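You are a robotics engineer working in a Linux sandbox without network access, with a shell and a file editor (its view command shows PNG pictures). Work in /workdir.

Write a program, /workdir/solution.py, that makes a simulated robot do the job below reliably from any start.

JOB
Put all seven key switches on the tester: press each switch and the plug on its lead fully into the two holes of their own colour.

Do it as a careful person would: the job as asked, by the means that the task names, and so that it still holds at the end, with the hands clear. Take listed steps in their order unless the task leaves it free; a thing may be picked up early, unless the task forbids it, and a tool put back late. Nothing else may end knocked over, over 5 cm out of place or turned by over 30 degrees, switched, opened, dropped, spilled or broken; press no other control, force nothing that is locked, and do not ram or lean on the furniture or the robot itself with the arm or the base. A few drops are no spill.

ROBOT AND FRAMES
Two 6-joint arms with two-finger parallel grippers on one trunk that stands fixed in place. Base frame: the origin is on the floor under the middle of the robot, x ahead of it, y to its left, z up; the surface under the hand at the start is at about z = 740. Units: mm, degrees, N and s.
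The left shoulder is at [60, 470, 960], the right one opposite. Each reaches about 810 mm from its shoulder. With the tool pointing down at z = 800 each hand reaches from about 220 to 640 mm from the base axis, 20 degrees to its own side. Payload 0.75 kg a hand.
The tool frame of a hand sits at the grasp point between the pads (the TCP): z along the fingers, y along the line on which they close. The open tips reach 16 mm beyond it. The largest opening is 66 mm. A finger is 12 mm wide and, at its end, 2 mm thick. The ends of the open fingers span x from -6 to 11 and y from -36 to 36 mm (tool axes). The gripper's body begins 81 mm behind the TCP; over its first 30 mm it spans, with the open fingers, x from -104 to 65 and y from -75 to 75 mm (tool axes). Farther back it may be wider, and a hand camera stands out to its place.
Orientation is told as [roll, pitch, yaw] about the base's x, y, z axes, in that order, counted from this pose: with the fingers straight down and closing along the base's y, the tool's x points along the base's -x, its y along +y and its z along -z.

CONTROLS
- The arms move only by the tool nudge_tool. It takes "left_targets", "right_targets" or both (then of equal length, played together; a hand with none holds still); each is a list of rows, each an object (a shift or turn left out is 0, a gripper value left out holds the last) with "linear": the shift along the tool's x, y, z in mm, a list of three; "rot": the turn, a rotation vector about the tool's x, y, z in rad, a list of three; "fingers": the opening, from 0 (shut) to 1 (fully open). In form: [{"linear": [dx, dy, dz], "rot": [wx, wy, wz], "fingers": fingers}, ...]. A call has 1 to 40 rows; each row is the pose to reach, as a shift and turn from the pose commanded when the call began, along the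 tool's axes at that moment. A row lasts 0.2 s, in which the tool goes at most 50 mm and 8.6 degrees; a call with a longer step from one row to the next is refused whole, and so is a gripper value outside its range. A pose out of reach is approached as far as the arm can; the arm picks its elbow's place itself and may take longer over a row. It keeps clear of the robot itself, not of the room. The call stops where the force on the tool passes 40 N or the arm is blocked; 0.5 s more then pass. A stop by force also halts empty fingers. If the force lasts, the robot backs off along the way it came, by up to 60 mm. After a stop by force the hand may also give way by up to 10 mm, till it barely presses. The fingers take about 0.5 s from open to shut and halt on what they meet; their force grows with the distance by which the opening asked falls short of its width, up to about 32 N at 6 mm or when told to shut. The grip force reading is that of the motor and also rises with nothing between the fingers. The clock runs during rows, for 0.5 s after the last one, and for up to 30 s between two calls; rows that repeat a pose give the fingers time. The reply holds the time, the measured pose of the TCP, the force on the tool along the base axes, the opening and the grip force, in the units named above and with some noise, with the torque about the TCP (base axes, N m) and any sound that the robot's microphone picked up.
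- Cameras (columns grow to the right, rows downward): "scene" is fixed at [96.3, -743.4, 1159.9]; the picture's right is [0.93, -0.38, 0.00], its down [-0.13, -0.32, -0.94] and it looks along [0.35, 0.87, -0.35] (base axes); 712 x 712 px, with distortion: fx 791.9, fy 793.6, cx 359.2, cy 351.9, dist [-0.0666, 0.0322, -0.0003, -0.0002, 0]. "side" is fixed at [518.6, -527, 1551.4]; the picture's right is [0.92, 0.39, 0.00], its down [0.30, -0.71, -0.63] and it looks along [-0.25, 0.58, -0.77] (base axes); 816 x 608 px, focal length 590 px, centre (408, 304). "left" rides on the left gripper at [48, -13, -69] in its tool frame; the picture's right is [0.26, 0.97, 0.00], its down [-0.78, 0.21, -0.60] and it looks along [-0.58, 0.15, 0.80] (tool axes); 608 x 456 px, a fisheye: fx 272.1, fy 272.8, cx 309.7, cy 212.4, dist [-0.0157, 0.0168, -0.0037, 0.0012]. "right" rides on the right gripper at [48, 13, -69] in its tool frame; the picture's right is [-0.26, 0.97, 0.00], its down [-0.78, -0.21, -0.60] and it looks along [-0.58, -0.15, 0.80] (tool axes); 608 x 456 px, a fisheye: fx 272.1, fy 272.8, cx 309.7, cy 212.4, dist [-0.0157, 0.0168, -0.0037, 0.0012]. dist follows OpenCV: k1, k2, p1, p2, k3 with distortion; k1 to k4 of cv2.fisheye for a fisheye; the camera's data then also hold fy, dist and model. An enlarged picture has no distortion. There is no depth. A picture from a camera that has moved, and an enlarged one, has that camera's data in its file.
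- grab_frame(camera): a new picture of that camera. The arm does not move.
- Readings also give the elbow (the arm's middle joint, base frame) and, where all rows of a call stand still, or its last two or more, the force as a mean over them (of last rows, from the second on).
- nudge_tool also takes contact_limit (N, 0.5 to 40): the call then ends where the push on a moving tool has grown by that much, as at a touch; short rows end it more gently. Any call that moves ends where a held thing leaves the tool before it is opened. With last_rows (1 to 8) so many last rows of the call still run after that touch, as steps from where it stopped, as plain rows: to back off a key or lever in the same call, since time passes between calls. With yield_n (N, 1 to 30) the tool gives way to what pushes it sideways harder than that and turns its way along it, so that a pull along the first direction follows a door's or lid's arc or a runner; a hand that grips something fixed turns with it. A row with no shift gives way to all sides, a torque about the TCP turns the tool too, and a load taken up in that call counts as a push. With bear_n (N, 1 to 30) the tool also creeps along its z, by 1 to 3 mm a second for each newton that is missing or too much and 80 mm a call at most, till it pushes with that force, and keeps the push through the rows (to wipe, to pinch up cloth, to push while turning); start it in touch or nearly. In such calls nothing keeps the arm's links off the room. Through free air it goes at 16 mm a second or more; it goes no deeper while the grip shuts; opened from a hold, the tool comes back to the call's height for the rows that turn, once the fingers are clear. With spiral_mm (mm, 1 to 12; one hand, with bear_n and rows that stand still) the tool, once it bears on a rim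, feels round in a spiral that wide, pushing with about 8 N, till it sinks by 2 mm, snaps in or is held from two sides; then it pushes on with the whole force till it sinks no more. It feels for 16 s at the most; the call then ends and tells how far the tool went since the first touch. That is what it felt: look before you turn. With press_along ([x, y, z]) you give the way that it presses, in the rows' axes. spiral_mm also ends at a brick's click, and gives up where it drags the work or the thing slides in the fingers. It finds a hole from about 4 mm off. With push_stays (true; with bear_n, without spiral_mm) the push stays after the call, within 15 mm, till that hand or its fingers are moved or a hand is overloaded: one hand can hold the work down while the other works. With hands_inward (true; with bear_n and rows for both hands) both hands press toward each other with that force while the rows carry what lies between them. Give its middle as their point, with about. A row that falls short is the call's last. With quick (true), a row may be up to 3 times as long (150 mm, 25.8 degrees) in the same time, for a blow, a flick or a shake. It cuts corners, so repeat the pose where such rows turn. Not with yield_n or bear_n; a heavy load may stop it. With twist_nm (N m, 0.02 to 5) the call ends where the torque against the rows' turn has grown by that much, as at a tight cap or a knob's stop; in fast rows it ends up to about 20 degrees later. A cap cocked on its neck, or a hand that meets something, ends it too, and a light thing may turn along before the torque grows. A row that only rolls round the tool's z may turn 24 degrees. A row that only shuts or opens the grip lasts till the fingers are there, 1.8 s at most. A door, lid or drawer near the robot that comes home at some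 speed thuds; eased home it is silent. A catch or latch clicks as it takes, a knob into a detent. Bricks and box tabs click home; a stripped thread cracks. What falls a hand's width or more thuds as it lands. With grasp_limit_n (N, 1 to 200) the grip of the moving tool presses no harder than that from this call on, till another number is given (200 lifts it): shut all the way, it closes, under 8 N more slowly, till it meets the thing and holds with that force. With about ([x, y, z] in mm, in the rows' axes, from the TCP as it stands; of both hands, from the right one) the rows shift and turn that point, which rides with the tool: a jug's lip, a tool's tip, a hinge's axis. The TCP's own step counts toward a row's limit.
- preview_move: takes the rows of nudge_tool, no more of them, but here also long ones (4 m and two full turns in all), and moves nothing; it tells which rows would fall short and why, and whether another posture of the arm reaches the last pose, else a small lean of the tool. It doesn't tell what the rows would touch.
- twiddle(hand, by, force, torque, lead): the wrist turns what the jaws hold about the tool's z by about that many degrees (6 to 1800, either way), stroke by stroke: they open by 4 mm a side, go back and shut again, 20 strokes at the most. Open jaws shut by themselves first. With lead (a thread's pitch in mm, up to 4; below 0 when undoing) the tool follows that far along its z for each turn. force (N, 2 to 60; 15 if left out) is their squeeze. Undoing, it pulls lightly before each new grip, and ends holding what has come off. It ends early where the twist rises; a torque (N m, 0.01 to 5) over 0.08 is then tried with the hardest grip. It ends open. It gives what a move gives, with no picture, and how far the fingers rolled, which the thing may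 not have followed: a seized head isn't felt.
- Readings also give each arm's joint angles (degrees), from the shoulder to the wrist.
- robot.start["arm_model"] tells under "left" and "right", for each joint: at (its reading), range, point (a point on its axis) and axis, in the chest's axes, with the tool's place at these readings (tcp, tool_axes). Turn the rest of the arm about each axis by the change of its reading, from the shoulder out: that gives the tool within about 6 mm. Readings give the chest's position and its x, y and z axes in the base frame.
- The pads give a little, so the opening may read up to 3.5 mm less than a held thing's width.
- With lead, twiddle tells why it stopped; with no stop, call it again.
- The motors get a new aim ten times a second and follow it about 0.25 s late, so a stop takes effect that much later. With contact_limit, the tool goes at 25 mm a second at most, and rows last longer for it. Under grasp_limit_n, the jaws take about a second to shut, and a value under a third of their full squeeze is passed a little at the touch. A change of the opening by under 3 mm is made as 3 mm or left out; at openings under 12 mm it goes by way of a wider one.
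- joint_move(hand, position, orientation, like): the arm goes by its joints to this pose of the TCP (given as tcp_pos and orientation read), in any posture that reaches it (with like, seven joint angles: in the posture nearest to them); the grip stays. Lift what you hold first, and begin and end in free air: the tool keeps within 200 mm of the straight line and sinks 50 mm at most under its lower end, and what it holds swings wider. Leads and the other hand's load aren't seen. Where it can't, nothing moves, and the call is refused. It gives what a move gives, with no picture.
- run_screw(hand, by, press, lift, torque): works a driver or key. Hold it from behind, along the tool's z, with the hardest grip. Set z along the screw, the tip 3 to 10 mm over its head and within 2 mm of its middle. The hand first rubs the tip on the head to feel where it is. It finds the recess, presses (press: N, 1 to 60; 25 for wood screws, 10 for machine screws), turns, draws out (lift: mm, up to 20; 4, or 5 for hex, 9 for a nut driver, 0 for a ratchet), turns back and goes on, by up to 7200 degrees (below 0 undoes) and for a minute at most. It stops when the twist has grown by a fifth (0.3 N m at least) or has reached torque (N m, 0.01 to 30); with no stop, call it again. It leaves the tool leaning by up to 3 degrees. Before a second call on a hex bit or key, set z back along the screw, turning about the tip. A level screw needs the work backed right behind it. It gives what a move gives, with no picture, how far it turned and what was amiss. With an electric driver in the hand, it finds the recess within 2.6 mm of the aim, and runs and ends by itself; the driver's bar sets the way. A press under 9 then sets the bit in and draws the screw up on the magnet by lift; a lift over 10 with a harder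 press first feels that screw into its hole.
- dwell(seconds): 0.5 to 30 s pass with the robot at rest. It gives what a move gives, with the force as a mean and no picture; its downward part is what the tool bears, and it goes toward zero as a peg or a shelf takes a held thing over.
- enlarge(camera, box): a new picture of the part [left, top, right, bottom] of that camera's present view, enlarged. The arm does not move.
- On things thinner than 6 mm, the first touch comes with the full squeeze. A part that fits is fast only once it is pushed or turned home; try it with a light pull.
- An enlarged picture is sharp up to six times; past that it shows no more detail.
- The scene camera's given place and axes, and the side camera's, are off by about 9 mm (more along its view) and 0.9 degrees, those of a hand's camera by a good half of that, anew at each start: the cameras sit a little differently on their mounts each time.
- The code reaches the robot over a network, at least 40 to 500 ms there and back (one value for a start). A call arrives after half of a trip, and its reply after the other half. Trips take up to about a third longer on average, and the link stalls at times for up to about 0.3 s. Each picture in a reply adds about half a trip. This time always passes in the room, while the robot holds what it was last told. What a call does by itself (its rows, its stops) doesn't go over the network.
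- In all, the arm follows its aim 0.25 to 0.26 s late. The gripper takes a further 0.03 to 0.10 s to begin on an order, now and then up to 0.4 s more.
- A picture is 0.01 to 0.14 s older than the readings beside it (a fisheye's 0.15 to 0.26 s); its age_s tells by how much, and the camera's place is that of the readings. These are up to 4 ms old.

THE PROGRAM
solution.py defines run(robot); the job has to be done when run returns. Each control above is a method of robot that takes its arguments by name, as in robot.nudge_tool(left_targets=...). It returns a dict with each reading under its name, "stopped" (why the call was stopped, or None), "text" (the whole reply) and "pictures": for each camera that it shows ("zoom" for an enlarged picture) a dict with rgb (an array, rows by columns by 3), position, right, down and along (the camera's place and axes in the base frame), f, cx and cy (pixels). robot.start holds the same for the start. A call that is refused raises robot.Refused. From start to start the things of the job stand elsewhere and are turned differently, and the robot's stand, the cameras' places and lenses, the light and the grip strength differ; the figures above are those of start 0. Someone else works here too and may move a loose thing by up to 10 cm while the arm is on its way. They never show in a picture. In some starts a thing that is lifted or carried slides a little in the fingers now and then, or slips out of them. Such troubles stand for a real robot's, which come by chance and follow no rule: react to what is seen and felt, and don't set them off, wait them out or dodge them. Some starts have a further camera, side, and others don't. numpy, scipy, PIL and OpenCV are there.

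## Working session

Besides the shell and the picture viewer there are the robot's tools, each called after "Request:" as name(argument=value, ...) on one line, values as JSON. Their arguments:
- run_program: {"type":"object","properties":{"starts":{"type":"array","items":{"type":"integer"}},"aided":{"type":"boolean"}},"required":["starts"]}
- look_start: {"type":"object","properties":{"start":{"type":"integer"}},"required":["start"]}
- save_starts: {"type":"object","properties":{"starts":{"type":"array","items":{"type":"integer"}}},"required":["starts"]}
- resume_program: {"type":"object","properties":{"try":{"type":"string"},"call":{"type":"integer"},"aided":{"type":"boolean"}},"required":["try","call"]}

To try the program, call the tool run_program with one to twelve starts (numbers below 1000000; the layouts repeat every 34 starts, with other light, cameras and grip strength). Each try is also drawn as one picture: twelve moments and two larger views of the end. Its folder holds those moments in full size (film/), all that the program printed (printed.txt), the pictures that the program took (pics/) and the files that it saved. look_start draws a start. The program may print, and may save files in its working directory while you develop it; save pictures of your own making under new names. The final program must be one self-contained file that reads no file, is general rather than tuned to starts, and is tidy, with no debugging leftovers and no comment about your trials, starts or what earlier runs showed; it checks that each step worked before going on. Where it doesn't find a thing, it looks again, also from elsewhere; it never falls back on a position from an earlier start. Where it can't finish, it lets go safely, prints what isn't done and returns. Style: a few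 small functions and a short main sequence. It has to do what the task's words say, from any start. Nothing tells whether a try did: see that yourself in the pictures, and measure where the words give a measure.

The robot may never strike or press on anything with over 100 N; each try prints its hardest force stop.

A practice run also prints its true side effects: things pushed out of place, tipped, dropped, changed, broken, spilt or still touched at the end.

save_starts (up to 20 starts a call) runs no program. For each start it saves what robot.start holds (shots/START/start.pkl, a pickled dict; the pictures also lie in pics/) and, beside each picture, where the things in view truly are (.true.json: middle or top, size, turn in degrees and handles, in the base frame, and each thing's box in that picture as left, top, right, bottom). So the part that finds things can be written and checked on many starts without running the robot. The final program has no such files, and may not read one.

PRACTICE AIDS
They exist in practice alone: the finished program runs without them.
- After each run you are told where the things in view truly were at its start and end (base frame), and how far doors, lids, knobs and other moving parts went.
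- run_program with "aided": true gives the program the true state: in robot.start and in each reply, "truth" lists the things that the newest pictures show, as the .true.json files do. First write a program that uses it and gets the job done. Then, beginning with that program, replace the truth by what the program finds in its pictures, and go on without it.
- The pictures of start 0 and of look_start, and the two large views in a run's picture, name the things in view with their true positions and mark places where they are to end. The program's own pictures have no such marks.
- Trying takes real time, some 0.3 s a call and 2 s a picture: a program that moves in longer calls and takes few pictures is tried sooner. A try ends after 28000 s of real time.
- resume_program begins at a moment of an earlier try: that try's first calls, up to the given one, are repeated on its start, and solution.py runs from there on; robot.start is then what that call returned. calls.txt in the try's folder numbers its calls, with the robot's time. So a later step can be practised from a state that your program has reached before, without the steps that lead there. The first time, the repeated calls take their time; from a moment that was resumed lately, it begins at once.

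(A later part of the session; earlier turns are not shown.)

```bash
cd /workdir && cat src/a_geometry.py src/b_vision.py src/c_fingers.py
```

```text
"""Put seven key switches, and the plugs on their leads, into the tester.

The hand cameras are calibrated on their own fingers and located on the tester's
panels; parts are fitted as solid models.  Poses are 4x4 matrices, in mm.
"""
from collections import defaultdict, namedtuple
from contextlib import suppress
from itertools import product

import cv2
import numpy as np
from scipy.spatial import ConvexHull, cKDTree
from scipy.spatial.transform import Rotation

inv, norm = np.linalg.inv, np.linalg.norm
RANDOM = np.random.default_rng(0)


# ---------------------------------------------------------------- geometry

def pose(rotation=None, position=(0, 0, 0)):
    result = np.eye(4)
    result[:3, :3] = np.eye(3) if rotation is None else rotation
    result[:3, 3] = position
    return result


def shift(x=0., y=0., z=0.):
    return pose(None, (x, y, z))


def turn(axis, degrees):
    return pose(Rotation.from_euler(axis, degrees, degrees=True).as_matrix())


def turn_each(axis, angles):
    return np.array([turn(axis, angle) for angle in angles])


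def flat(x, y, z, yaw):
    return shift(x, y, z) @ turn('z', yaw)


def heading(frame):
    return np.degrees(np.arctan2(frame[1, 0], frame[0, 0]))


def from_twist(twist):
    """Poses from rows of (shift in mm, rotation vector in degrees)."""
    twist = np.asarray(twist, float)
    result = np.zeros(twist.shape[:-1] + (4, 4))
    result[..., :3, :3] = Rotation.from_rotvec(np.radians(twist[..., 3:])).as_matrix()
    result[..., :3, 3], result[..., 3, 3] = twist[..., :3], 1
    return result


def to_twist(frame):
    return np.r_[frame[:3, 3], np.degrees(Rotation.from_matrix(frame[:3, :3]).as_rotvec())]


def apply(frame, points):
    return np.asarray(points, float) @ np.swapaxes(frame[..., :3, :3], -1, -2) + frame[..., None, :3, 3]


def unit(vectors):
    return vectors / (norm(vectors, axis=-1, keepdims=True) + 1e-12)


def along(start, end, count, margin=.1):
    share = np.linspace(margin, 1 - margin, count)[:, None]
    return np.array(start, float) * (1 - share) + np.array(end, float) * share


def ramp(value, low, high):
    return np.clip((value - low) / (high - low), 0, 1)


def between(start, end, length, angle):
    """Even steps from one pose to another, none longer than length and angle; the last is the end."""
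    twist = to_twist(inv(start) @ end)
    count = int(max(norm(twist[:3]) / length, norm(twist[3:]) / angle)) + 1
    return list(start @ from_twist(np.arange(1, count + 1)[:, None] / count * twist))


# ---------------------------------------------------------------- pictures and model fitting

HUES = {'red': (-16, 11), 'orange': (15, 36), 'yellow': (40, 70), 'green': (105, 160),
        'blue': (200, 238), 'purple': (252, 305)}


class View:
    """A hand camera's picture, with its lens and a few per-pixel measures."""

    def __init__(self, picture):
        self.rgb = cv2.GaussianBlur(picture['rgb'].astype(np.float32), (0, 0), .7)
        self.focal = np.array([picture['f'], picture.get('fy', picture['f'])])
        self.lens = picture['dist'] if picture.get('model') == 'fisheye' else None
        self.centre = np.array([picture['cx'], picture['cy']]) - .5
        self.given = pose(Rotation.from_matrix(
            np.array([picture['right'], picture['down'], picture['along']]).T).as_matrix(), picture['position'])
        self.hue, self.saturation, self.value = cv2.split(cv2.cvtColor(self.rgb, cv2.COLOR_RGB2HSV))
        self.grey = ramp(-self.saturation, -.36, -.22)
        self.pallor, self.tints = self.grey * self.value, {}

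    def tint(self, colour):
        """How much each pixel looks like that colour, from 0 to 1."""
        if colour not in self.tints:
            if colour == 'white':
                self.tints[colour] = self.grey * ramp(self.value, 110, 170)
            else:
                low, high = HUES[colour]
                off = np.abs((self.hue - (low + high) / 2 + 180) % 360 - 180) - (high - low) / 2
                chroma = ramp(-off, -4, 0) * self.saturation * self.value
                share = chroma / (cv2.dilate(chroma, np.ones((7, 7))) + 1)
                self.tints[colour] = ramp(self.saturation, .25, .42) * ramp(chroma, 14, 30) * ramp(share, .2, .4)
        return self.tints[colour]

    def project(self, points):
        """Pixels of points given in camera axes."""
        radius = np.hypot(points[..., 0], points[..., 1]) + 1e-9
        angle = np.minimum(np.arctan2(radius, points[..., 2]), 1.5)
        if self.lens is None:
            bent = np.tan(angle)
        else:
            square, k = angle ** 2, self.lens
            bent = angle * (1 + square * (k[0] + square * (k[1] + square * (k[2] + square * k[3]))))
        return points[..., :2] * (bent / radius)[..., None] * self.focal + self.centre

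    def rays(self, pixels):
        plane = (np.asarray(pixels, float) - self.centre) / self.focal
        bent = norm(plane, axis=-1, keepdims=True) + 1e-9
        angle = np.arctan(bent)
        if self.lens is not None:
            table = np.linspace(0, 1.5, 100)
            angle = np.interp(bent, table * np.polyval(np.r_[self.lens[::-1], 1], table ** 2), table)
        return np.concatenate([plane / bent * np.sin(angle), np.cos(angle)], -1)

    def inside(self, pixels, margin=2):
        return ((pixels >= margin) & (pixels < np.array(self.value.shape[::-1]) - 1 - margin)).all(-1)


def sample(image, pixels):
    grid = pixels.astype(np.float32).reshape(-1, pixels.shape[-2], 2)
    return cv2.remap(image, grid, None, cv2.INTER_LINEAR).reshape(pixels.shape[:-1] + image.shape[2:])


def covariance(spread):
    """A pose's covariance, from itself or from six standard deviations."""
    return np.diag(np.square(spread) + 1e-8) if np.ndim(spread) == 1 else spread


def search(score, start, spread, rounds=7, count=300):
    """Cross-entropy search for the pose, near start, that scores best."""
    scale = np.linalg.cholesky(covariance(spread)).T
    mean, cover, best = np.zeros(6), np.eye(6), (-np.inf, start)
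    for _ in range(rounds):
        tries = mean + RANDOM.standard_normal((count, 6)) @ np.linalg.cholesky(cover + 1e-6 * np.eye(6)).T
        tries[0] = mean
        poses = start @ from_twist(tries @ scale)
        scores = score(poses) - .002 * (tries ** 2).sum(1)
        order = np.argsort(-scores)[:count // 10]
        if scores[order[0]] > best[0]:
            best = scores[order[0]], poses[order[0]]
        mean, cover = tries[order].mean(0), .8 * np.cov(tries[order].T) + .2 * cover
    return best[1], best[0]


def find_edges(view, frame, outline, reach):
    """Where the picture shows the edges of an outline: points, pixels, normals and strengths.

    An outline lists (points, tangents, outward directions, judge); the judge rates the step from
    the pixels just inside an edge to those just outside it.
    """
    gap, offsets, found = 2, np.arange(-reach, reach + .1, .5), []
    for points, tangents, outward, judge in outline:
        pixels = view.project(apply(frame, points))
        ahead = unit(view.project(apply(frame, points + .1 * tangents)) - pixels)
        normals = ahead[:, ::-1] * [1, -1]
        normals *= np.sign(((view.project(apply(frame, points + .1 * outward)) - pixels) * normals).sum(1))[:, None]
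        seen = view.inside(pixels, reach + gap)
        if not seen.any():
            continue
        points, pixels, normals = points[seen], pixels[seen], normals[seen]
        line = pixels[:, None] + offsets[:, None] * normals[:, None]
        inner, outer = line - gap * normals[:, None], line + gap * normals[:, None]
        rating = judge(inner, outer)
        step = norm(sample(view.rgb, line - normals[:, None]) - sample(view.rgb, line + normals[:, None]), axis=-1)
        pick = np.argmax(rating * np.sqrt(step) * (1 - .4 * (offsets / reach) ** 2), 1)
        rows = np.arange(len(pick))
        spot = line[rows, pick]
        for _ in range(2):
            colours = sample(view.rgb, spot[:, None] + np.linspace(-2.5, 2.5, 11)[:, None] * normals[:, None])
            across = colours[:, 0] - colours[:, -1]
            share = ((colours - colours[:, -1:]) * across[:, None]).sum(-1) / ((across ** 2).sum(-1)[:, None] + 1e-6)
            spot = spot + np.clip((share[:, 1:-1].sum(1) + .5) * .5 - 2.5, -1, 1)[:, None] * normals
        found.append((points, spot, normals, rating[rows, pick]))
    return [np.concatenate(column) for column in zip(*found)] if found else None


Fit = namedtuple('Fit', 'pose cover agree count')


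def refine(view, start, prior, spread, outline, reaches):
    """Fit a pose (model to camera) to the picture's edges, and tell what share of how many points agrees."""
    twist, nudges = to_twist(inv(prior) @ start), np.vstack([np.zeros(6), 1e-3 * np.eye(6)])
    stiffness = inv(covariance(spread))
    for reach in reaches:
        frame = prior @ from_twist(twist)
        edges = find_edges(view, frame, outline(frame), reach)
        if edges is None:
            return Fit(frame, covariance(spread), 0., 0.)
        points, spots, normals, strength = edges
        for width in np.array([1.5, 1, .7, .5, .4]) * max(reach, 4):
            misses = ((view.project(apply(prior @ from_twist(twist + nudges), points)) - spots) * normals).sum(-1)
            slopes = (misses[1:] - misses[0]).T / 1e-3
            trust = strength * np.clip(1 - (misses[0] / width) ** 2, 0, 1) ** 2
            weighted = slopes.T * trust / max(1, reach / 4) ** 2
            cover = inv(weighted @ slopes + stiffness)
            twist = twist - cover @ (weighted @ misses[0] + stiffness @ twist)
    agree = np.minimum(1, 3 * strength) * (np.abs(misses[0]) < 1.4)
    return Fit(prior @ from_twist(twist), cover, agree.mean(), len(agree))


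def straight(start, end, outward, count, judge, margin=.1):
    points = along(start, end, count, margin)
    return (points, np.broadcast_to(unit(points[-1] - points[0]), points.shape),
            np.broadcast_to(np.array(outward, float), points.shape), judge)


def restricted(outline, keep):
    """The outline with only those points that keep accepts."""
    if not outline:
        return outline
    kept = np.split(keep(np.vstack([edge[0] for edge in outline])), np.cumsum([len(edge[0]) for edge in outline]))
    return [(p[k], t[k], o[k], judge) for (p, t, o, judge), k in zip(outline, kept) if k.any()]


# ---------------------------------------------------------------- the fingers

# Corners of a finger in tool axes, with y counted outward from the gap.
FINGER = {'heel': (8.5, 0, 15.7), 'outer heel': (8.5, 1.2, 15.7),
          'toe': (-1.2, 0, 15.5), 'outer toe': (-1.2, 1.2, 15.5),
          'back': (19.7, 5.9, -38.2), 'outer back': (20, 24.4, -38.2),
          'front': (-20.5, 5.4, -38.2), 'outer front': (-20.5, 24.4, -38.2)}


def finger(side, opening):
    return {name: np.array([x, side * (y + opening / 2), z]) for name, (x, y, z) in FINGER.items()}


def fit_fingers(view, mount, opening):
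    """Where the tool truly is in the camera's axes, from the outline of the open fingers."""
    shade = np.log(view.value + 12)

    def judge(inner, outer):
        return ramp(sample(shade, outer) - sample(shade, inner), .1, .8) * ramp(-sample(view.value, inner), -110, -60)

    outline = []
    for side in (-1, 1):
        at = finger(side, opening)
        outline += [straight(at['heel'], at['toe'], (0, 0, 1), 12, judge),
                    straight(at['toe'], at['front'], (-1, 0, 0), 24, judge, .04),
                    straight(at['outer heel'], (at['outer heel'] + at['outer back']) / 2, (0, side, 1), 20, judge, .04)]
    points, outward = (np.concatenate([edge[i] for edge in outline]) for i in (0, 2))

    def score(poses):
        return judge(view.project(apply(poses, points - 1.5 * outward)),
                     view.project(apply(poses, points + 1.5 * outward))).mean(1)

    rough = max((search(score, inv(mount), (5, 5, 5, .1, .1, .1), count=600) for _ in range(3)), key=lambda r: r[1])[0]
    return refine(view, rough, inv(mount), (6, 6, 6, .6, .6, .6), lambda _: outline, (10, 6, 3, 3))


def finger_solids(opening):
    """The corners of convex pieces that make up the fingers: blade, root and knuckle."""
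    angles = np.linspace(0, 2 * np.pi, 12, endpoint=False)
    for side in (-1, 1):
        knuckle = [(14 + 14 * np.cos(a), y, -43 + 14 * np.sin(a)) for a in angles for y in (7, 28)]
        root = [(x, y, z) for x in (-20, 22) for y in (7, 30) for z in (-38, -81)]
        for corners in (list(FINGER.values()), knuckle, root):
            yield (np.array(corners) + [0, opening / 2, 0]) * [1, side, 1]


def hidden_by_fingers(points, eye, opening):
    """Which points a finger hides from the eye (all in tool axes)."""
    hidden = np.zeros(len(points), bool)
    for corners in finger_solids(opening):
        planes = ConvexHull(corners).equations
        rates = (points - eye) @ planes[:, :3].T
        shares = -(planes[:, :3] @ eye + planes[:, 3]) / (rates + 1e-9)
        hidden |= np.where(rates < 0, shares, 0).max(1) < np.where(rates > 0, shares, .98).min(1).clip(max=.98)
    return hidden
```

```bash
cd /workdir && cat src/d_tester.py src/e_parts.py
```

```text
# ---------------------------------------------------------------- the tester
# Its frame lies in the middle of its face, at the height of the holes: x into the face, y to the left, z up.

STATIONS = dict(zip(('red', 'white', 'green', 'orange', 'blue', 'yellow', 'purple'), np.arange(3, -4, -1) * 84.))
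HOLE_SIDE = {'switch': 20., 'plug': -20.}
HOLE_RADIUS = {'switch': 6.4, 'plug': 3.15}
PANEL = dict(half=39.1, low=-25., high=25.4, top=35.1, near=4., far=26.)
TABLE, HOLE_HEIGHT = 740., 37.
TESTER_BOX = np.array([(0, -310, -HOLE_HEIGHT), (135, 310, PANEL['top'])])


def tester_outline(view):
    """The borders of the coloured panels and labels, and the holes."""
    size, outline = PANEL, []
    for colour, y in STATIONS.items():
        tint = view.grey if colour == 'white' else view.tint(colour)

        def border(inner, outer, tint=tint):
            lit = sample(view.value, outer) / (sample(view.value, inner) + 1)
            return sample(tint, inner) * sample(view.grey, outer) * ramp(lit, .45, .6)

        def faint(inner, outer):
            lit = sample(view.value, outer) / (sample(view.value, inner) + 1)
            return .5 * sample(view.grey, inner) * sample(view.grey, outer) * ramp(-lit, -.99, -.94) * ramp(lit, .7, .8)

        def rim(inner, outer, tint=tint):
            lit = sample(view.value, outer + (outer - inner) * .7) / (sample(view.value, inner) + 1)
            return ramp(lit, 1.5, 2.2) * sample(tint, outer + (outer - inner) * .7)

        judge, half = faint if colour == 'white' else border, size['half']
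        for sign, z in ((-1, size['low']), (1, size['high'])):
            outline += [straight((0, y - half, z), (0, y + half, z), (0, 0, sign), 18, judge, .04),
                        straight((0, y + sign * half, size['low']), (0, y + sign * half, size['high']),
                                 (0, sign, 0), 14, judge, .06)]
        if colour != 'white':
            for sign, x in ((-1, size['near']), (1, size['far'])):
                outline.append(straight((x, y - 35, size['top']), (x, y + 35, size['top']), (sign, 0, 0), 6, border))
        angles = np.linspace(0, 2 * np.pi, 10, endpoint=False)
        ring = np.c_[0 * angles, np.cos(angles), np.sin(angles)]
        for kind, radius in HOLE_RADIUS.items():
            outline.append(([0, y + HOLE_SIDE[kind], 0] + radius * ring, np.cross(ring, [1, 0, 0]), ring, rim))
    return outline


def tester_score(view, poses):
    """How well the panels' colours are where each of these poses (tester to camera) puts them."""
    on = np.array([(0, y, z) for y in (-35, -10, 10, 35) for z in (-20, 20)]
                  + [(15, y, PANEL['top']) for y in (-34, 0, 34)])
    off = np.array([(0, y, z) for y in (-44, 44) for z in (-12, 12)] + [(0, y, z) for y in (-20, 20) for z in (-30, 30)]
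                   + [(32, 0, PANEL['top'])])
    total = 0
    for colour, y in STATIONS.items():
        if colour != 'white':
            seen = sample(view.tint(colour), view.project(apply(poses, np.vstack([on, off]) + [0, y, 0])))
            total = total + (seen[:, :len(on)].sum(1) - seen[:, len(on):].sum(1)) / len(on)
    return total / 2


def behind_box(box, frame, points, eye, margin):
    """Which points lie in a box (two corners, in this frame) or behind it, seen from the eye."""
    rays = (points.reshape(-1, 3) - eye) @ frame[:3, :3]
    shares = (box + [[-margin], [margin]] - apply(inv(frame), [eye]))[:, None] / (rays + 1e-9)
    return (shares.min(0).max(-1) < np.minimum(shares.max(0).min(-1), 1)).reshape(points.shape[:-1])


# ---------------------------------------------------------------- switches and plugs
# A part's frame lies in the middle of its coloured body, with x toward its tip.

class Shape:
    """A rounded box with round pieces (from x, radius, to x, radius, look) on its axis."""

    def __init__(self, half, bevel, rounds):
        self.half, self.bevel, self.rounds = np.array(half), bevel, rounds
        self.seat, self.tip = rounds[-1][0], rounds[-1][2]
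        self.box = np.array([(rounds[0][0], *-self.half[1:]), (self.seat, *self.half[1:])])

    def contains(self, points):
        inside = norm(np.maximum(np.abs(points) - self.half + self.bevel, 0), axis=-1) < self.bevel
        x, radius = points[..., 0], np.hypot(points[..., 1], points[..., 2])
        for x0, r0, x1, r1, _ in self.rounds:
            inside |= (x > x0) & (x < x1) & (radius < np.interp(x, (x0, x1), (r0, r1)))
        return inside

    def hides(self, points, eye):
        return self.contains(points[:, None] + np.arange(1, 50)[:, None] * unit(eye - points)[:, None]).any(1)

    def box_rims(self, eye):
        core, axes = self.half - self.bevel, np.eye(3)
        for i, j, k in ((0, 1, 2), (1, 2, 0), (2, 0, 1)):
            for a, b in ((-1, -1), (-1, 1), (1, -1), (1, 1)):
                if (a * eye[j] > self.half[j]) != (b * eye[k] > self.half[k]):
                    diagonal = a * axes[j] + b * axes[k]
                    outward = unit(np.cross(axes[i], eye - diagonal * core))
                    outward *= np.sign(outward @ diagonal)
                    middle = diagonal * core + self.bevel * outward
                    points = along(middle - axes[i] * core, middle + axes[i] * core, int(core[i]) + 2, .06)
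                    yield points, 0 * points + axes[i], 0 * points + outward, 'body'

    def round_rims(self, eye):
        toward, distance = np.arctan2(eye[2], eye[1]), np.hypot(eye[1], eye[2])
        for x0, r0, x1, r1, look in self.rounds:
            graze = np.arccos(np.clip((r0 + (r1 - r0) * (eye[0] - x0) / (x1 - x0)) / distance, -1, 1))
            for angle in (toward - graze, toward + graze):
                outward = np.array([0, np.cos(angle), np.sin(angle)])
                points = along([x0, 0, 0] + r0 * outward, [x1, 0, 0] + r1 * outward, int(x1 - x0) // 2 + 1, .15)
                yield points, 0 * points + unit(points[-1] - points[0]), 0 * points + outward, look
            if look == 'relief' and eye[0] < x1 or look == 'metal':
                facing = look == 'metal' and eye[0] > x1
                angles = toward + (np.pi + (np.pi - graze) * np.linspace(-.6, .6, 7) if facing
                                   else graze * np.linspace(-.6, .6, 7))
                ring = np.c_[0 * angles, np.cos(angles), np.sin(angles)]
                yield ([x1, 0, 0] + (r1 - (look == 'metal') * .6) * ring, np.cross(ring, [1, 0, 0]),
                       0 * ring + [1, 0, 0], look)

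    def rims(self, eye):
        """The visible silhouettes of the pieces: points, tangents, outward directions and look."""
        for points, tangents, outward, look in (*self.box_rims(eye), *self.round_rims(eye)):
            seen = ~self.hides(points + .5 * outward, eye)
            if seen.any():
                yield points[seen], tangents[seen], outward[seen], look


SHAPES = {'switch': Shape((11, 10, 10), 1.5, [(-18, 2.8, -11, 4, 'relief'), (11, 8.65, 22.3, 8.65, 'collar'),
                                             (22.3, 9.2, 25, 9.2, 'nut'), (25, 6.3, 38, 6.3, 'metal')]),
          'plug': Shape((14, 6.5, 6.5), 1.5, [(-22, 2.8, -14, 4, 'relief'), (14, 2.85, 24, 2.85, 'metal')])}
PARTS = {(colour, kind) for colour in STATIONS for kind in SHAPES}


def part_outline(view, frame, colour, kind):
    """The edges that a part shows at that pose (part to camera)."""
    tint = view.tint(colour)

    def brighter(inner, outer):
        return np.log((sample(view.value, inner) + 10) / (sample(view.value, outer) + 10))

    def body(inner, outer):
        if colour == 'white':
            return sample(view.grey, inner) * ramp(np.abs(brighter(inner, outer)), .05, .4)
        other = np.maximum(1 - sample(tint, outer), .6 * ramp(np.abs(brighter(inner, outer)), .1, .5))
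        return np.maximum(sample(tint, inner), ramp(sample(view.value, inner), 225, 250)) * other

    judges = {'body': body,
              'relief': lambda inner, outer: .7 * ramp(-brighter(inner, outer), .1, .6) * (1 - sample(tint, inner)),
              'collar': lambda inner, outer: .6 * ramp(brighter(inner, outer), .05, .5) * sample(view.grey, inner),
              'metal': lambda inner, outer: .4 * ramp(np.abs(brighter(inner, outer)), .05, .5)}
    return [(p, t, o, judges[look]) for p, t, o, look in SHAPES[kind].rims(inv(frame)[:3, 3]) if look in judges]


def part_score(view, poses, tint, kind):
    """How well a part explains its colour's patch, its lead and its pale nose at each pose (part to camera)."""
    shape, axes = SHAPES[kind], np.eye(3)
    eyes, total, length = inv(poses)[:, :3, 3], 0, 1e-6

    def seen(image, points):
        return sample(image, view.project(apply(poses, points)))

    for i, j, k in ((0, 1, 2), (1, 2, 0), (2, 0, 1)):
        for a, b in ((-1, -1), (-1, 1), (1, -1), (1, 1)):
            rim = shape.half[i] * ((a * eyes[:, j] > shape.half[j]) != (b * eyes[:, k] > shape.half[k]))
            if rim.any():
                diagonal = a * axes[j] + b * axes[k]
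                points = (diagonal + np.array([[-.7], [0], [.7]]) * axes[i]) * shape.half
                total += rim * (seen(tint, points - 2.2 * diagonal) - seen(tint, points + 1.8 * diagonal)).mean(1)
                length += rim
    end = shape.half[0]
    fan = [(-end - d, y * (.5 + d / 24), -.1 * d) for d in (12, 17, 22) for y in np.linspace(-7.5, 7.5, 11)]
    across = seen(tint, fan).reshape(-1, 3, 11)
    lead = (across[..., 3:-3] - np.maximum(across[..., :-6], across[..., 6:])).max(2).mean(1)
    nose = seen(view.pallor, [(end + d, 0, shape.rounds[1][1]) for d in (4, 6, 8)]).mean(1)
    contrast = np.log((nose + 30) / (seen(view.value, [(-end - d, 0, 1) for d in (3, 5)]).mean(1) + 30))
    return total / length + .25 * lead + .15 * np.clip(contrast, -1, 1) - .1 * seen(tint, [(shape.tip + 3, 0, 0)])[:, 0]


def lying_parts(view, camera, colour, ground, free):
    """Ways to read this colour's patches on the free points of a 2 mm grid as parts: (kind, score, pose).
    Bright pixels next to the colour count with it, since glare washes it out."""
    eye, tint = inv(camera), view.tint(colour)
    if colour != 'white':
        tint = np.maximum(tint, ramp(view.value, 190, 215) * cv2.dilate(tint, np.ones((9, 9))))
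    patch = cv2.blur(sample(tint, view.project(apply(eye, ground))) * free, (6, 6))
    patch = cv2.GaussianBlur(patch, (0, 0), 1.5)
    grid = from_twist([(x, y, 0, 0, 0, a) for a in range(0, 360, 15) for x in (-6, -2, 2, 6) for y in (-6, -2, 2, 6)])
    for _ in range(8 if colour == 'white' else 4):
        spot = ground.reshape(-1, 3)[patch.argmax()]
        if patch.max() < .35:
            break
        patch[norm(ground - spot, axis=-1) < 18] = 0
        for kind, shape in SHAPES.items():
            def score(poses):
                return part_score(view, eye @ poses, tint, kind)

            poses = shift(*spot[:2], TABLE + shape.half[2]) @ grid
            ratings = score(poses)
            turned = poses[:, :3, 0] @ poses[ratings.argmax(), :3, 0] < .6
            for first in (ratings.argmax(), (ratings * turned).argmax()):
                if ratings[first] > .5:
                    best, rating = search(score, poses[first], (2.5, 2.5, 0, 0, 0, 10), 3, 100)
                    yield kind, rating, best
```

```bash
cd /workdir && cat src/f_arm.py
```

```text
# ---------------------------------------------------------------- the arms

JOINTS = [0, 1, 3, 4, 5, 6]
DOWN = pose(np.diag([-1., 1., -1.]))
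OPEN, WRIST, STRETCH = 66., 200., 606.
LEANS = turn_each('y', np.arange(25))
STIFFNESS = np.array([2.8, 7., 7.3, 1.27, 3.5, .6])


class Trouble(Exception):
    """A step did not work out; the job may be taken up again from what is seen."""


def hand(yaw, pitch, roll=0.):
    """A hand that leans forward by pitch, toward the heading yaw."""
    return turn('ZXY', [yaw, roll, -pitch]) @ DOWN


def read_pose(reply, side):
    return shift(*reply[side + '_tcp_pos']) @ turn('xyz', reply[side + '_orientation']) @ DOWN


class Chain:
    """The kinematics of one arm, with joints in degrees."""

    def __init__(self, start, side):
        model, chest = start['arm_model'][side], pose(np.array(start['chest axes']).T, start['chest position'])
        self.zero, self.limits = np.array(model['at'])[JOINTS], np.array(model['range'])[JOINTS]
        self.points = apply(chest, np.array(model['point'])[JOINTS])
        self.axes = unit(np.array(model['axis'])[JOINTS] @ chest[:3, :3].T)
        self.end = chest @ pose(Rotation.from_matrix(np.array(model['tool_axes']).T).as_matrix(), model['tcp'])

    def links(self, joints):
        frames = [np.eye(4)]
        for axis, point, angle in zip(self.axes, self.points, np.radians(joints - self.zero)):
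            rotation = cv2.Rodrigues(axis * angle)[0]
            frames.append(frames[-1] @ pose(rotation, point - rotation @ point))
        return np.array(frames[1:])

    def forward(self, joints):
        return self.links(joints)[-1] @ self.end

    def jacobian(self, joints):
        """The tool's motion (mm and degrees, base axes) for a degree of each joint, and its pose."""
        links = self.links(joints)
        tool, axes = links[-1] @ self.end, (links[:, :3, :3] @ self.axes[..., None])[..., 0]
        arms = tool[:3, 3] - apply(links, self.points[:, None])[:, 0]
        return np.vstack([np.radians(np.cross(axes, arms)).T, axes.T]), tool

    def misses(self, target, joints, weight):
        slopes, tool = self.jacobian(joints)
        weights = np.array([1, 1, 1, weight, weight, weight])
        twist = np.degrees(cv2.Rodrigues(target[:3, :3] @ tool[:3, :3].T)[0].ravel())
        return slopes * weights[:, None], np.r_[target[:3, 3] - tool[:3, 3], twist] * weights

    def blend(self, target, joints):
        """The joints that best agree with the rounded readings of both the tool and the joints."""
        slopes, miss = self.misses(target, joints, 2.)
        return joints + np.linalg.solve(slopes.T @ slopes + 4 * np.eye(6), slopes.T @ miss)

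    def inverse(self, target, joints):
        for _ in range(40):
            slopes, miss = self.misses(target, joints, 3.)
            if np.abs(miss).max() < .01:
                break
            step = np.linalg.solve(slopes.T @ slopes + .01 * np.eye(6), slopes.T @ miss)
            joints = np.clip(joints + step * min(1, 15 / np.abs(step).max()), *self.limits.T)
        return joints


class Knowledge:
    """What both arms know: the seated parts, each with its move; the moves still to be checked; the piece of table
    that is sure to be there; and a Kalman filter for the tester's place (x, y, yaw) and the errors of the readings.

    An arm's errors are six offsets of its joints, six more that change with its posture, and a twist of the hand.
    """

    FIRST = {'left': 3, 'right': 21}
    SAG = np.array([.08, .15, .15, .15, .15, .15])

    def __init__(self):
        errors = np.r_[1.2, .7, .8, 2.5, 2.2, 2.2, self.SAG, 1, 1, 1, .5, .5, .5]
        self.state, self.cover = np.r_[480., np.zeros(38)], np.diag(np.r_[30, 30, 5, errors, errors] ** 2)
        self.seated, self.unchecked, self.table = {}, [], None
        self.tried, self.wider = defaultdict(list), defaultdict(float)

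    def tester(self, state=None):
        x, y, yaw = (self.state if state is None else state)[:3]
        return flat(x, y, TABLE + HOLE_HEIGHT, yaw)

    def seat(self, colour, kind):
        """Where a part is when it is home."""
        return self.tester() @ shift(-SHAPES[kind].seat, STATIONS[colour] + HOLE_SIDE[kind], 0)

    def doubt_tester(self, distance):
        self.cover[:3, :3] += np.diag(np.square([distance, distance, distance / 6]))

    def fade(self, side, travel):
        """Forget part of the errors that change with the posture, after the joints have turned so far."""
        part, kept = self.FIRST[side] + np.arange(6, 12), np.ones(len(self.state))
        kept[part] = np.exp(-min(travel + .5, 40) / 40)
        self.state, self.cover = self.state * kept, self.cover * kept * kept[:, None]
        self.cover[part, part] += self.SAG ** 2 * (1 - kept[part] ** 2)

    @staticmethod
    def slopes(predict, state):
        back = inv(predict(state))
        return np.array([to_twist(back @ predict(state + step)) for step in 1e-3 * np.eye(len(state))]).T / 1e-3

    def expect(self, predict):
        slopes = self.slopes(predict, self.state)
        return predict(self.state), slopes @ self.cover @ slopes.T

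    def learn(self, predict, fit):
        """Take in a measured pose; a great surprise means that the tester may have been pushed."""
        expected, cover = self.expect(predict)
        miss, state = to_twist(inv(expected) @ fit.pose), self.state
        self.doubt_tester(3 if miss @ inv(cover + fit.cover) @ miss > 60 else .1)
        for _ in range(2):
            slopes = self.slopes(predict, state)
            gain = self.cover @ slopes.T @ inv(slopes @ self.cover @ slopes.T + fit.cover)
            state = self.state + gain @ (to_twist(inv(predict(state)) @ fit.pose) + slopes @ (state - self.state))
        self.state, self.cover = state, self.cover - gain @ slopes @ self.cover


class Arm:
    """One arm with its camera.  Its poses are true ones; friction and sag are made up for, joint by joint."""

    def __init__(self, robot, side, known):
        self.robot, self.side, self.known = robot, side, known
        self.chain, self.lens = Chain(robot.start, side), View(robot.start['pictures'][side])
        self.nominal = inv(read_pose(robot.start, side)) @ self.lens.given
        self.mount = inv(fit_fingers(self.lens, self.nominal, OPEN).pose)
        self.lags = np.array([[-.15, -2.6, -.55, -.1, -.1, -.1], [.15, -.35, .05, .1, .1, .1]])
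        self.aim, self.kind, self.held, self.shunned = None, None, None, defaultdict(float)
        self.read(robot.start)
        self.first = self.sighted = self.joints

    def read(self, reply):
        rounded = np.array(reply[self.side + '_joint angles'])[JOINTS]
        self.joints = self.chain.blend(read_pose(reply, self.side), rounded)
        self.opening, self.force = reply[self.side + '_opening'], np.array(reply[self.side + '_ft_force'])
        self.stopped = reply['stopped'] or ('out of reach' if 'out of reach' in reply['text'] else None)
        self.snapped = 'snap' in reply['text']

    def errors(self, state=None):
        """What is to be added to the joints' readings, and the true tool in the axes of the modelled one."""
        state, first = self.known.state if state is None else state, Knowledge.FIRST[self.side]
        offsets, sag, twist = state[first:first + 18].reshape(3, 6)
        return offsets + sag, from_twist(twist)

    def tool(self, state=None):
        offsets, flange = self.errors(state)
        return self.chain.forward(self.joints + offsets) @ flange

    def camera(self, state=None):
        return self.tool(state) @ self.mount

    def joints_for(self, target, near=None):
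        offsets, flange = self.errors()
        return self.chain.inverse(target @ inv(flange), (self.joints if near is None else near) + offsets) - offsets

    def wrist(self, tools):
        return tools[..., :3, 3] - WRIST * tools[..., :3, 2] - self.chain.points[1]

    def wrist_angles(self, tools):
        """Roughly how far the wrist is from being straight, and how far the hand is twisted, in degrees."""
        wrist = self.wrist(tools)
        reach, out = norm(wrist, axis=-1), unit(wrist * [1, 1, 0])
        slope = (np.arcsin(wrist[..., 2] / reach) - np.arccos(np.minimum(reach / STRETCH, 1)))[..., None]
        down = (tools[..., :3, 2] * (out * np.sin(slope) - [0, 0, 1] * np.cos(slope))).sum(-1)
        aside = np.abs(np.cross(out, tools[..., :3, 2])[..., 2])
        return (np.degrees(np.where(down > 0, np.hypot(down, aside), aside + down)),
                np.degrees(np.arccos(np.clip(np.cross(out, tools[..., :3, 1])[..., 2], -1, 1))))

    def strain(self, tools):
        """How near each low pose is to a stretched arm, a straight wrist, a joint's stop or the robot's
        platform; over 1 is too near."""
        wrist, (bend, twist) = self.wrist(tools), self.wrist_angles(tools)
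        room = tools[..., 0, 3] - np.maximum(241 + 85 * tools[..., 0, 2], 206 + 36 * np.abs(tools[..., 0, 1]))
        return np.max([(norm(wrist, axis=-1) - 485) / 100, (32 - bend) / 22, (twist - 90) / 55,
                       (140 - wrist[..., 0]) / 70, (45 - room) / 30], 0)

    def drawn_in(self, tool, reach=590):
        """The nearest pose in which neither the arm nor the wrist is stretched straight."""
        options = tool @ LEANS
        tool = options[np.argmax(np.minimum(self.wrist_angles(options)[0], 10))]
        wrist = self.wrist(tool)
        spare = np.sqrt(max(reach ** 2 - wrist[2] ** 2, 0)) - norm(wrist[:2])
        return shift(*unit(wrist[:2]) * min(spare, 0)) @ tool

    def anchor(self, joints):
        """Give the arm an absolute command, from which all later rows are counted."""
        self.aim, command = None, self.chain.forward(joints + self.lags.mean(0))
        angles = Rotation.from_matrix((command @ DOWN)[:3, :3]).as_euler('xyz', degrees=True)
        try:
            self.read(self.robot.joint_move(hand=self.side, position=command[:3, 3].tolist(),
                                            orientation=angles.tolist(), like=np.insert(joints, 2, 0).tolist()))
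        except self.robot.Refused:
            upward = [dict(linear=(25 * self.tool()[2, :3]).tolist())]
            self.read(self.robot.nudge_tool(**{self.side + '_targets': upward}))
            raise
        self.aim = joints + self.lags.mean(0)

    def send(self, aims, opening=None):
        """Play these aims of the joints, a row each."""
        if self.aim is None:
            self.anchor(self.joints)
        poses = [self.chain.forward(self.aim)]
        for aim in aims:
            poses += between(poses[-1], self.chain.forward(aim), 45, 8)
        self.aim = None
        for first in range(1, len(poses), 40):
            twists = [to_twist(inv(poses[first - 1]) @ frame) for frame in poses[first:first + 40]]
            rows = [dict(linear=twist[:3].tolist(), rot=np.radians(twist[3:]).tolist(),
                         **({} if opening is None else {'fingers': opening / OPEN})) for twist in twists]
            self.read(self.robot.nudge_tool(**{self.side + '_targets': rows}))
            if self.stopped:
                raise Trouble(f'the {self.side} arm was stopped: {self.stopped}')
        self.aim = aims[-1]

    def follow(self, *waypoints, opening=None, pace=25):
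        """Go straight from waypoint to waypoint, then ease the joints so that they do not creep."""
        path, here = [self.joints], self.tool()
        for target in waypoints:
            for frame in between(here, target, pace, 5):
                path.append(self.joints_for(self.drawn_in(frame), path[-1]))
            here = target
        ways = np.clip(np.diff(path, axis=0) / .03, -1, 1)
        aims = path[1:] + self.lags.mean(0) + ways * (self.lags[1] - self.lags[0]) / 2
        self.send([*aims, aims[-1], aims[-1], path[-1] + self.lags.mean(0)], opening)
        short = np.clip(path[-1] - self.joints, -.5, .5)
        self.lags += [.1, .4, .2, 0, 0, 0] * short * [ways[-1] < -.99, ways[-1] > .99]
        self.lags[1] = np.maximum(self.lags[1], self.lags[0])

    def press(self, target, point, force):
        """Head for the target with the joints wound up so far that they exert this force at the point."""
        joints = self.joints_for(target)
        slopes, tool = self.chain.jacobian(joints + self.errors()[0])
        torques = (np.degrees(slopes[:3]).T @ force + slopes[3:].T @ np.cross(point - tool[:3, 3], force)) / 1000
        way = np.clip((joints - self.joints) / .1, -1, 1)
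        self.ease(joints + self.lags.mean(0) + way * (self.lags[1] - self.lags[0]) / 2 + torques / STIFFNESS)

    def ease(self, aim=None):
        """Take the joints' aims slowly to these, or else to where the arm bears on nothing."""
        aim = self.joints + self.lags.mean(0) if aim is None else aim
        self.send([*np.linspace(aim if self.aim is None else self.aim, aim, 5)[1:], aim, aim])

    def grip(self, opening):
        self.send([self.joints + self.lags.mean(0)] * 4, opening)

    def look(self, points, margin=8):
        """An enlarged picture of the region that holds these points."""
        pixels = self.lens.project(apply(inv(self.camera()), points))
        size = np.array(self.lens.value.shape[::-1])
        low = np.clip(pixels.min(0) - margin, 0, size - 60)
        high = np.clip(pixels.max(0) + margin, low + 60, size)
        view = View(self.robot.enlarge(camera=self.side, box=[int(v) for v in (*low, *high)])['pictures']['zoom'])
        self.joints = self.chain.inverse(view.given @ inv(self.nominal), self.joints)
        return view

    def in_sight(self, points, others=()):
        """Which points neither a finger nor one of these parts, given as (kind, pose), hides from the camera."""
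        hidden = [behind_box(SHAPES[kind].box, frame, points, self.camera()[:3, 3], 1) for kind, frame in others]
        hidden.append(hidden_by_fingers(apply(inv(self.tool()), points), self.mount[:3, 3], self.opening))
        return ~np.any(hidden, 0)

    def sight_tester(self, view, least=8):
        """Correct what is known of arm and tester from the panels in this picture, if they fit; returns the fit."""
        known = self.known
        known.fade(self.side, norm(self.joints - self.sighted))
        self.sighted = self.joints

        def predict(state):
            return inv(self.camera(state)) @ known.tester(state)

        prior, cover = known.expect(predict)
        cover = 4 * cover + covariance((1.5, 1.5, 1.5, .2, .2, .2))
        parts = [(key[1], known.seat(*key)) for key in known.seated]
        parts += [] if self.held is None else [(self.kind, self.tool() @ self.held)]
        outline = restricted(tester_outline(view), lambda points: view.inside(view.project(apply(prior, points)), -40))
        outline = restricted(outline, lambda points: self.in_sight(apply(known.tester(), points), parts))
        outline = restricted(outline, lambda points: (points[:, 0] == 0) | (inv(prior)[2, 3] > PANEL['top'] + 35))
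        fit = refine(view, prior, prior, cover, lambda _: outline, (12, 6, 3, 3))
        if fit.agree < .55:
            rough = search(lambda poses: tester_score(view, poses), prior, cover / 2, 10)[0]
            fit = max(fit, refine(view, rough, prior, cover, lambda _: outline, (8, 5, 3, 3)), key=lambda f: f.agree)
        if fit.agree > .45 and fit.agree * fit.count > least:
            known.learn(predict, fit)
        return fit
```

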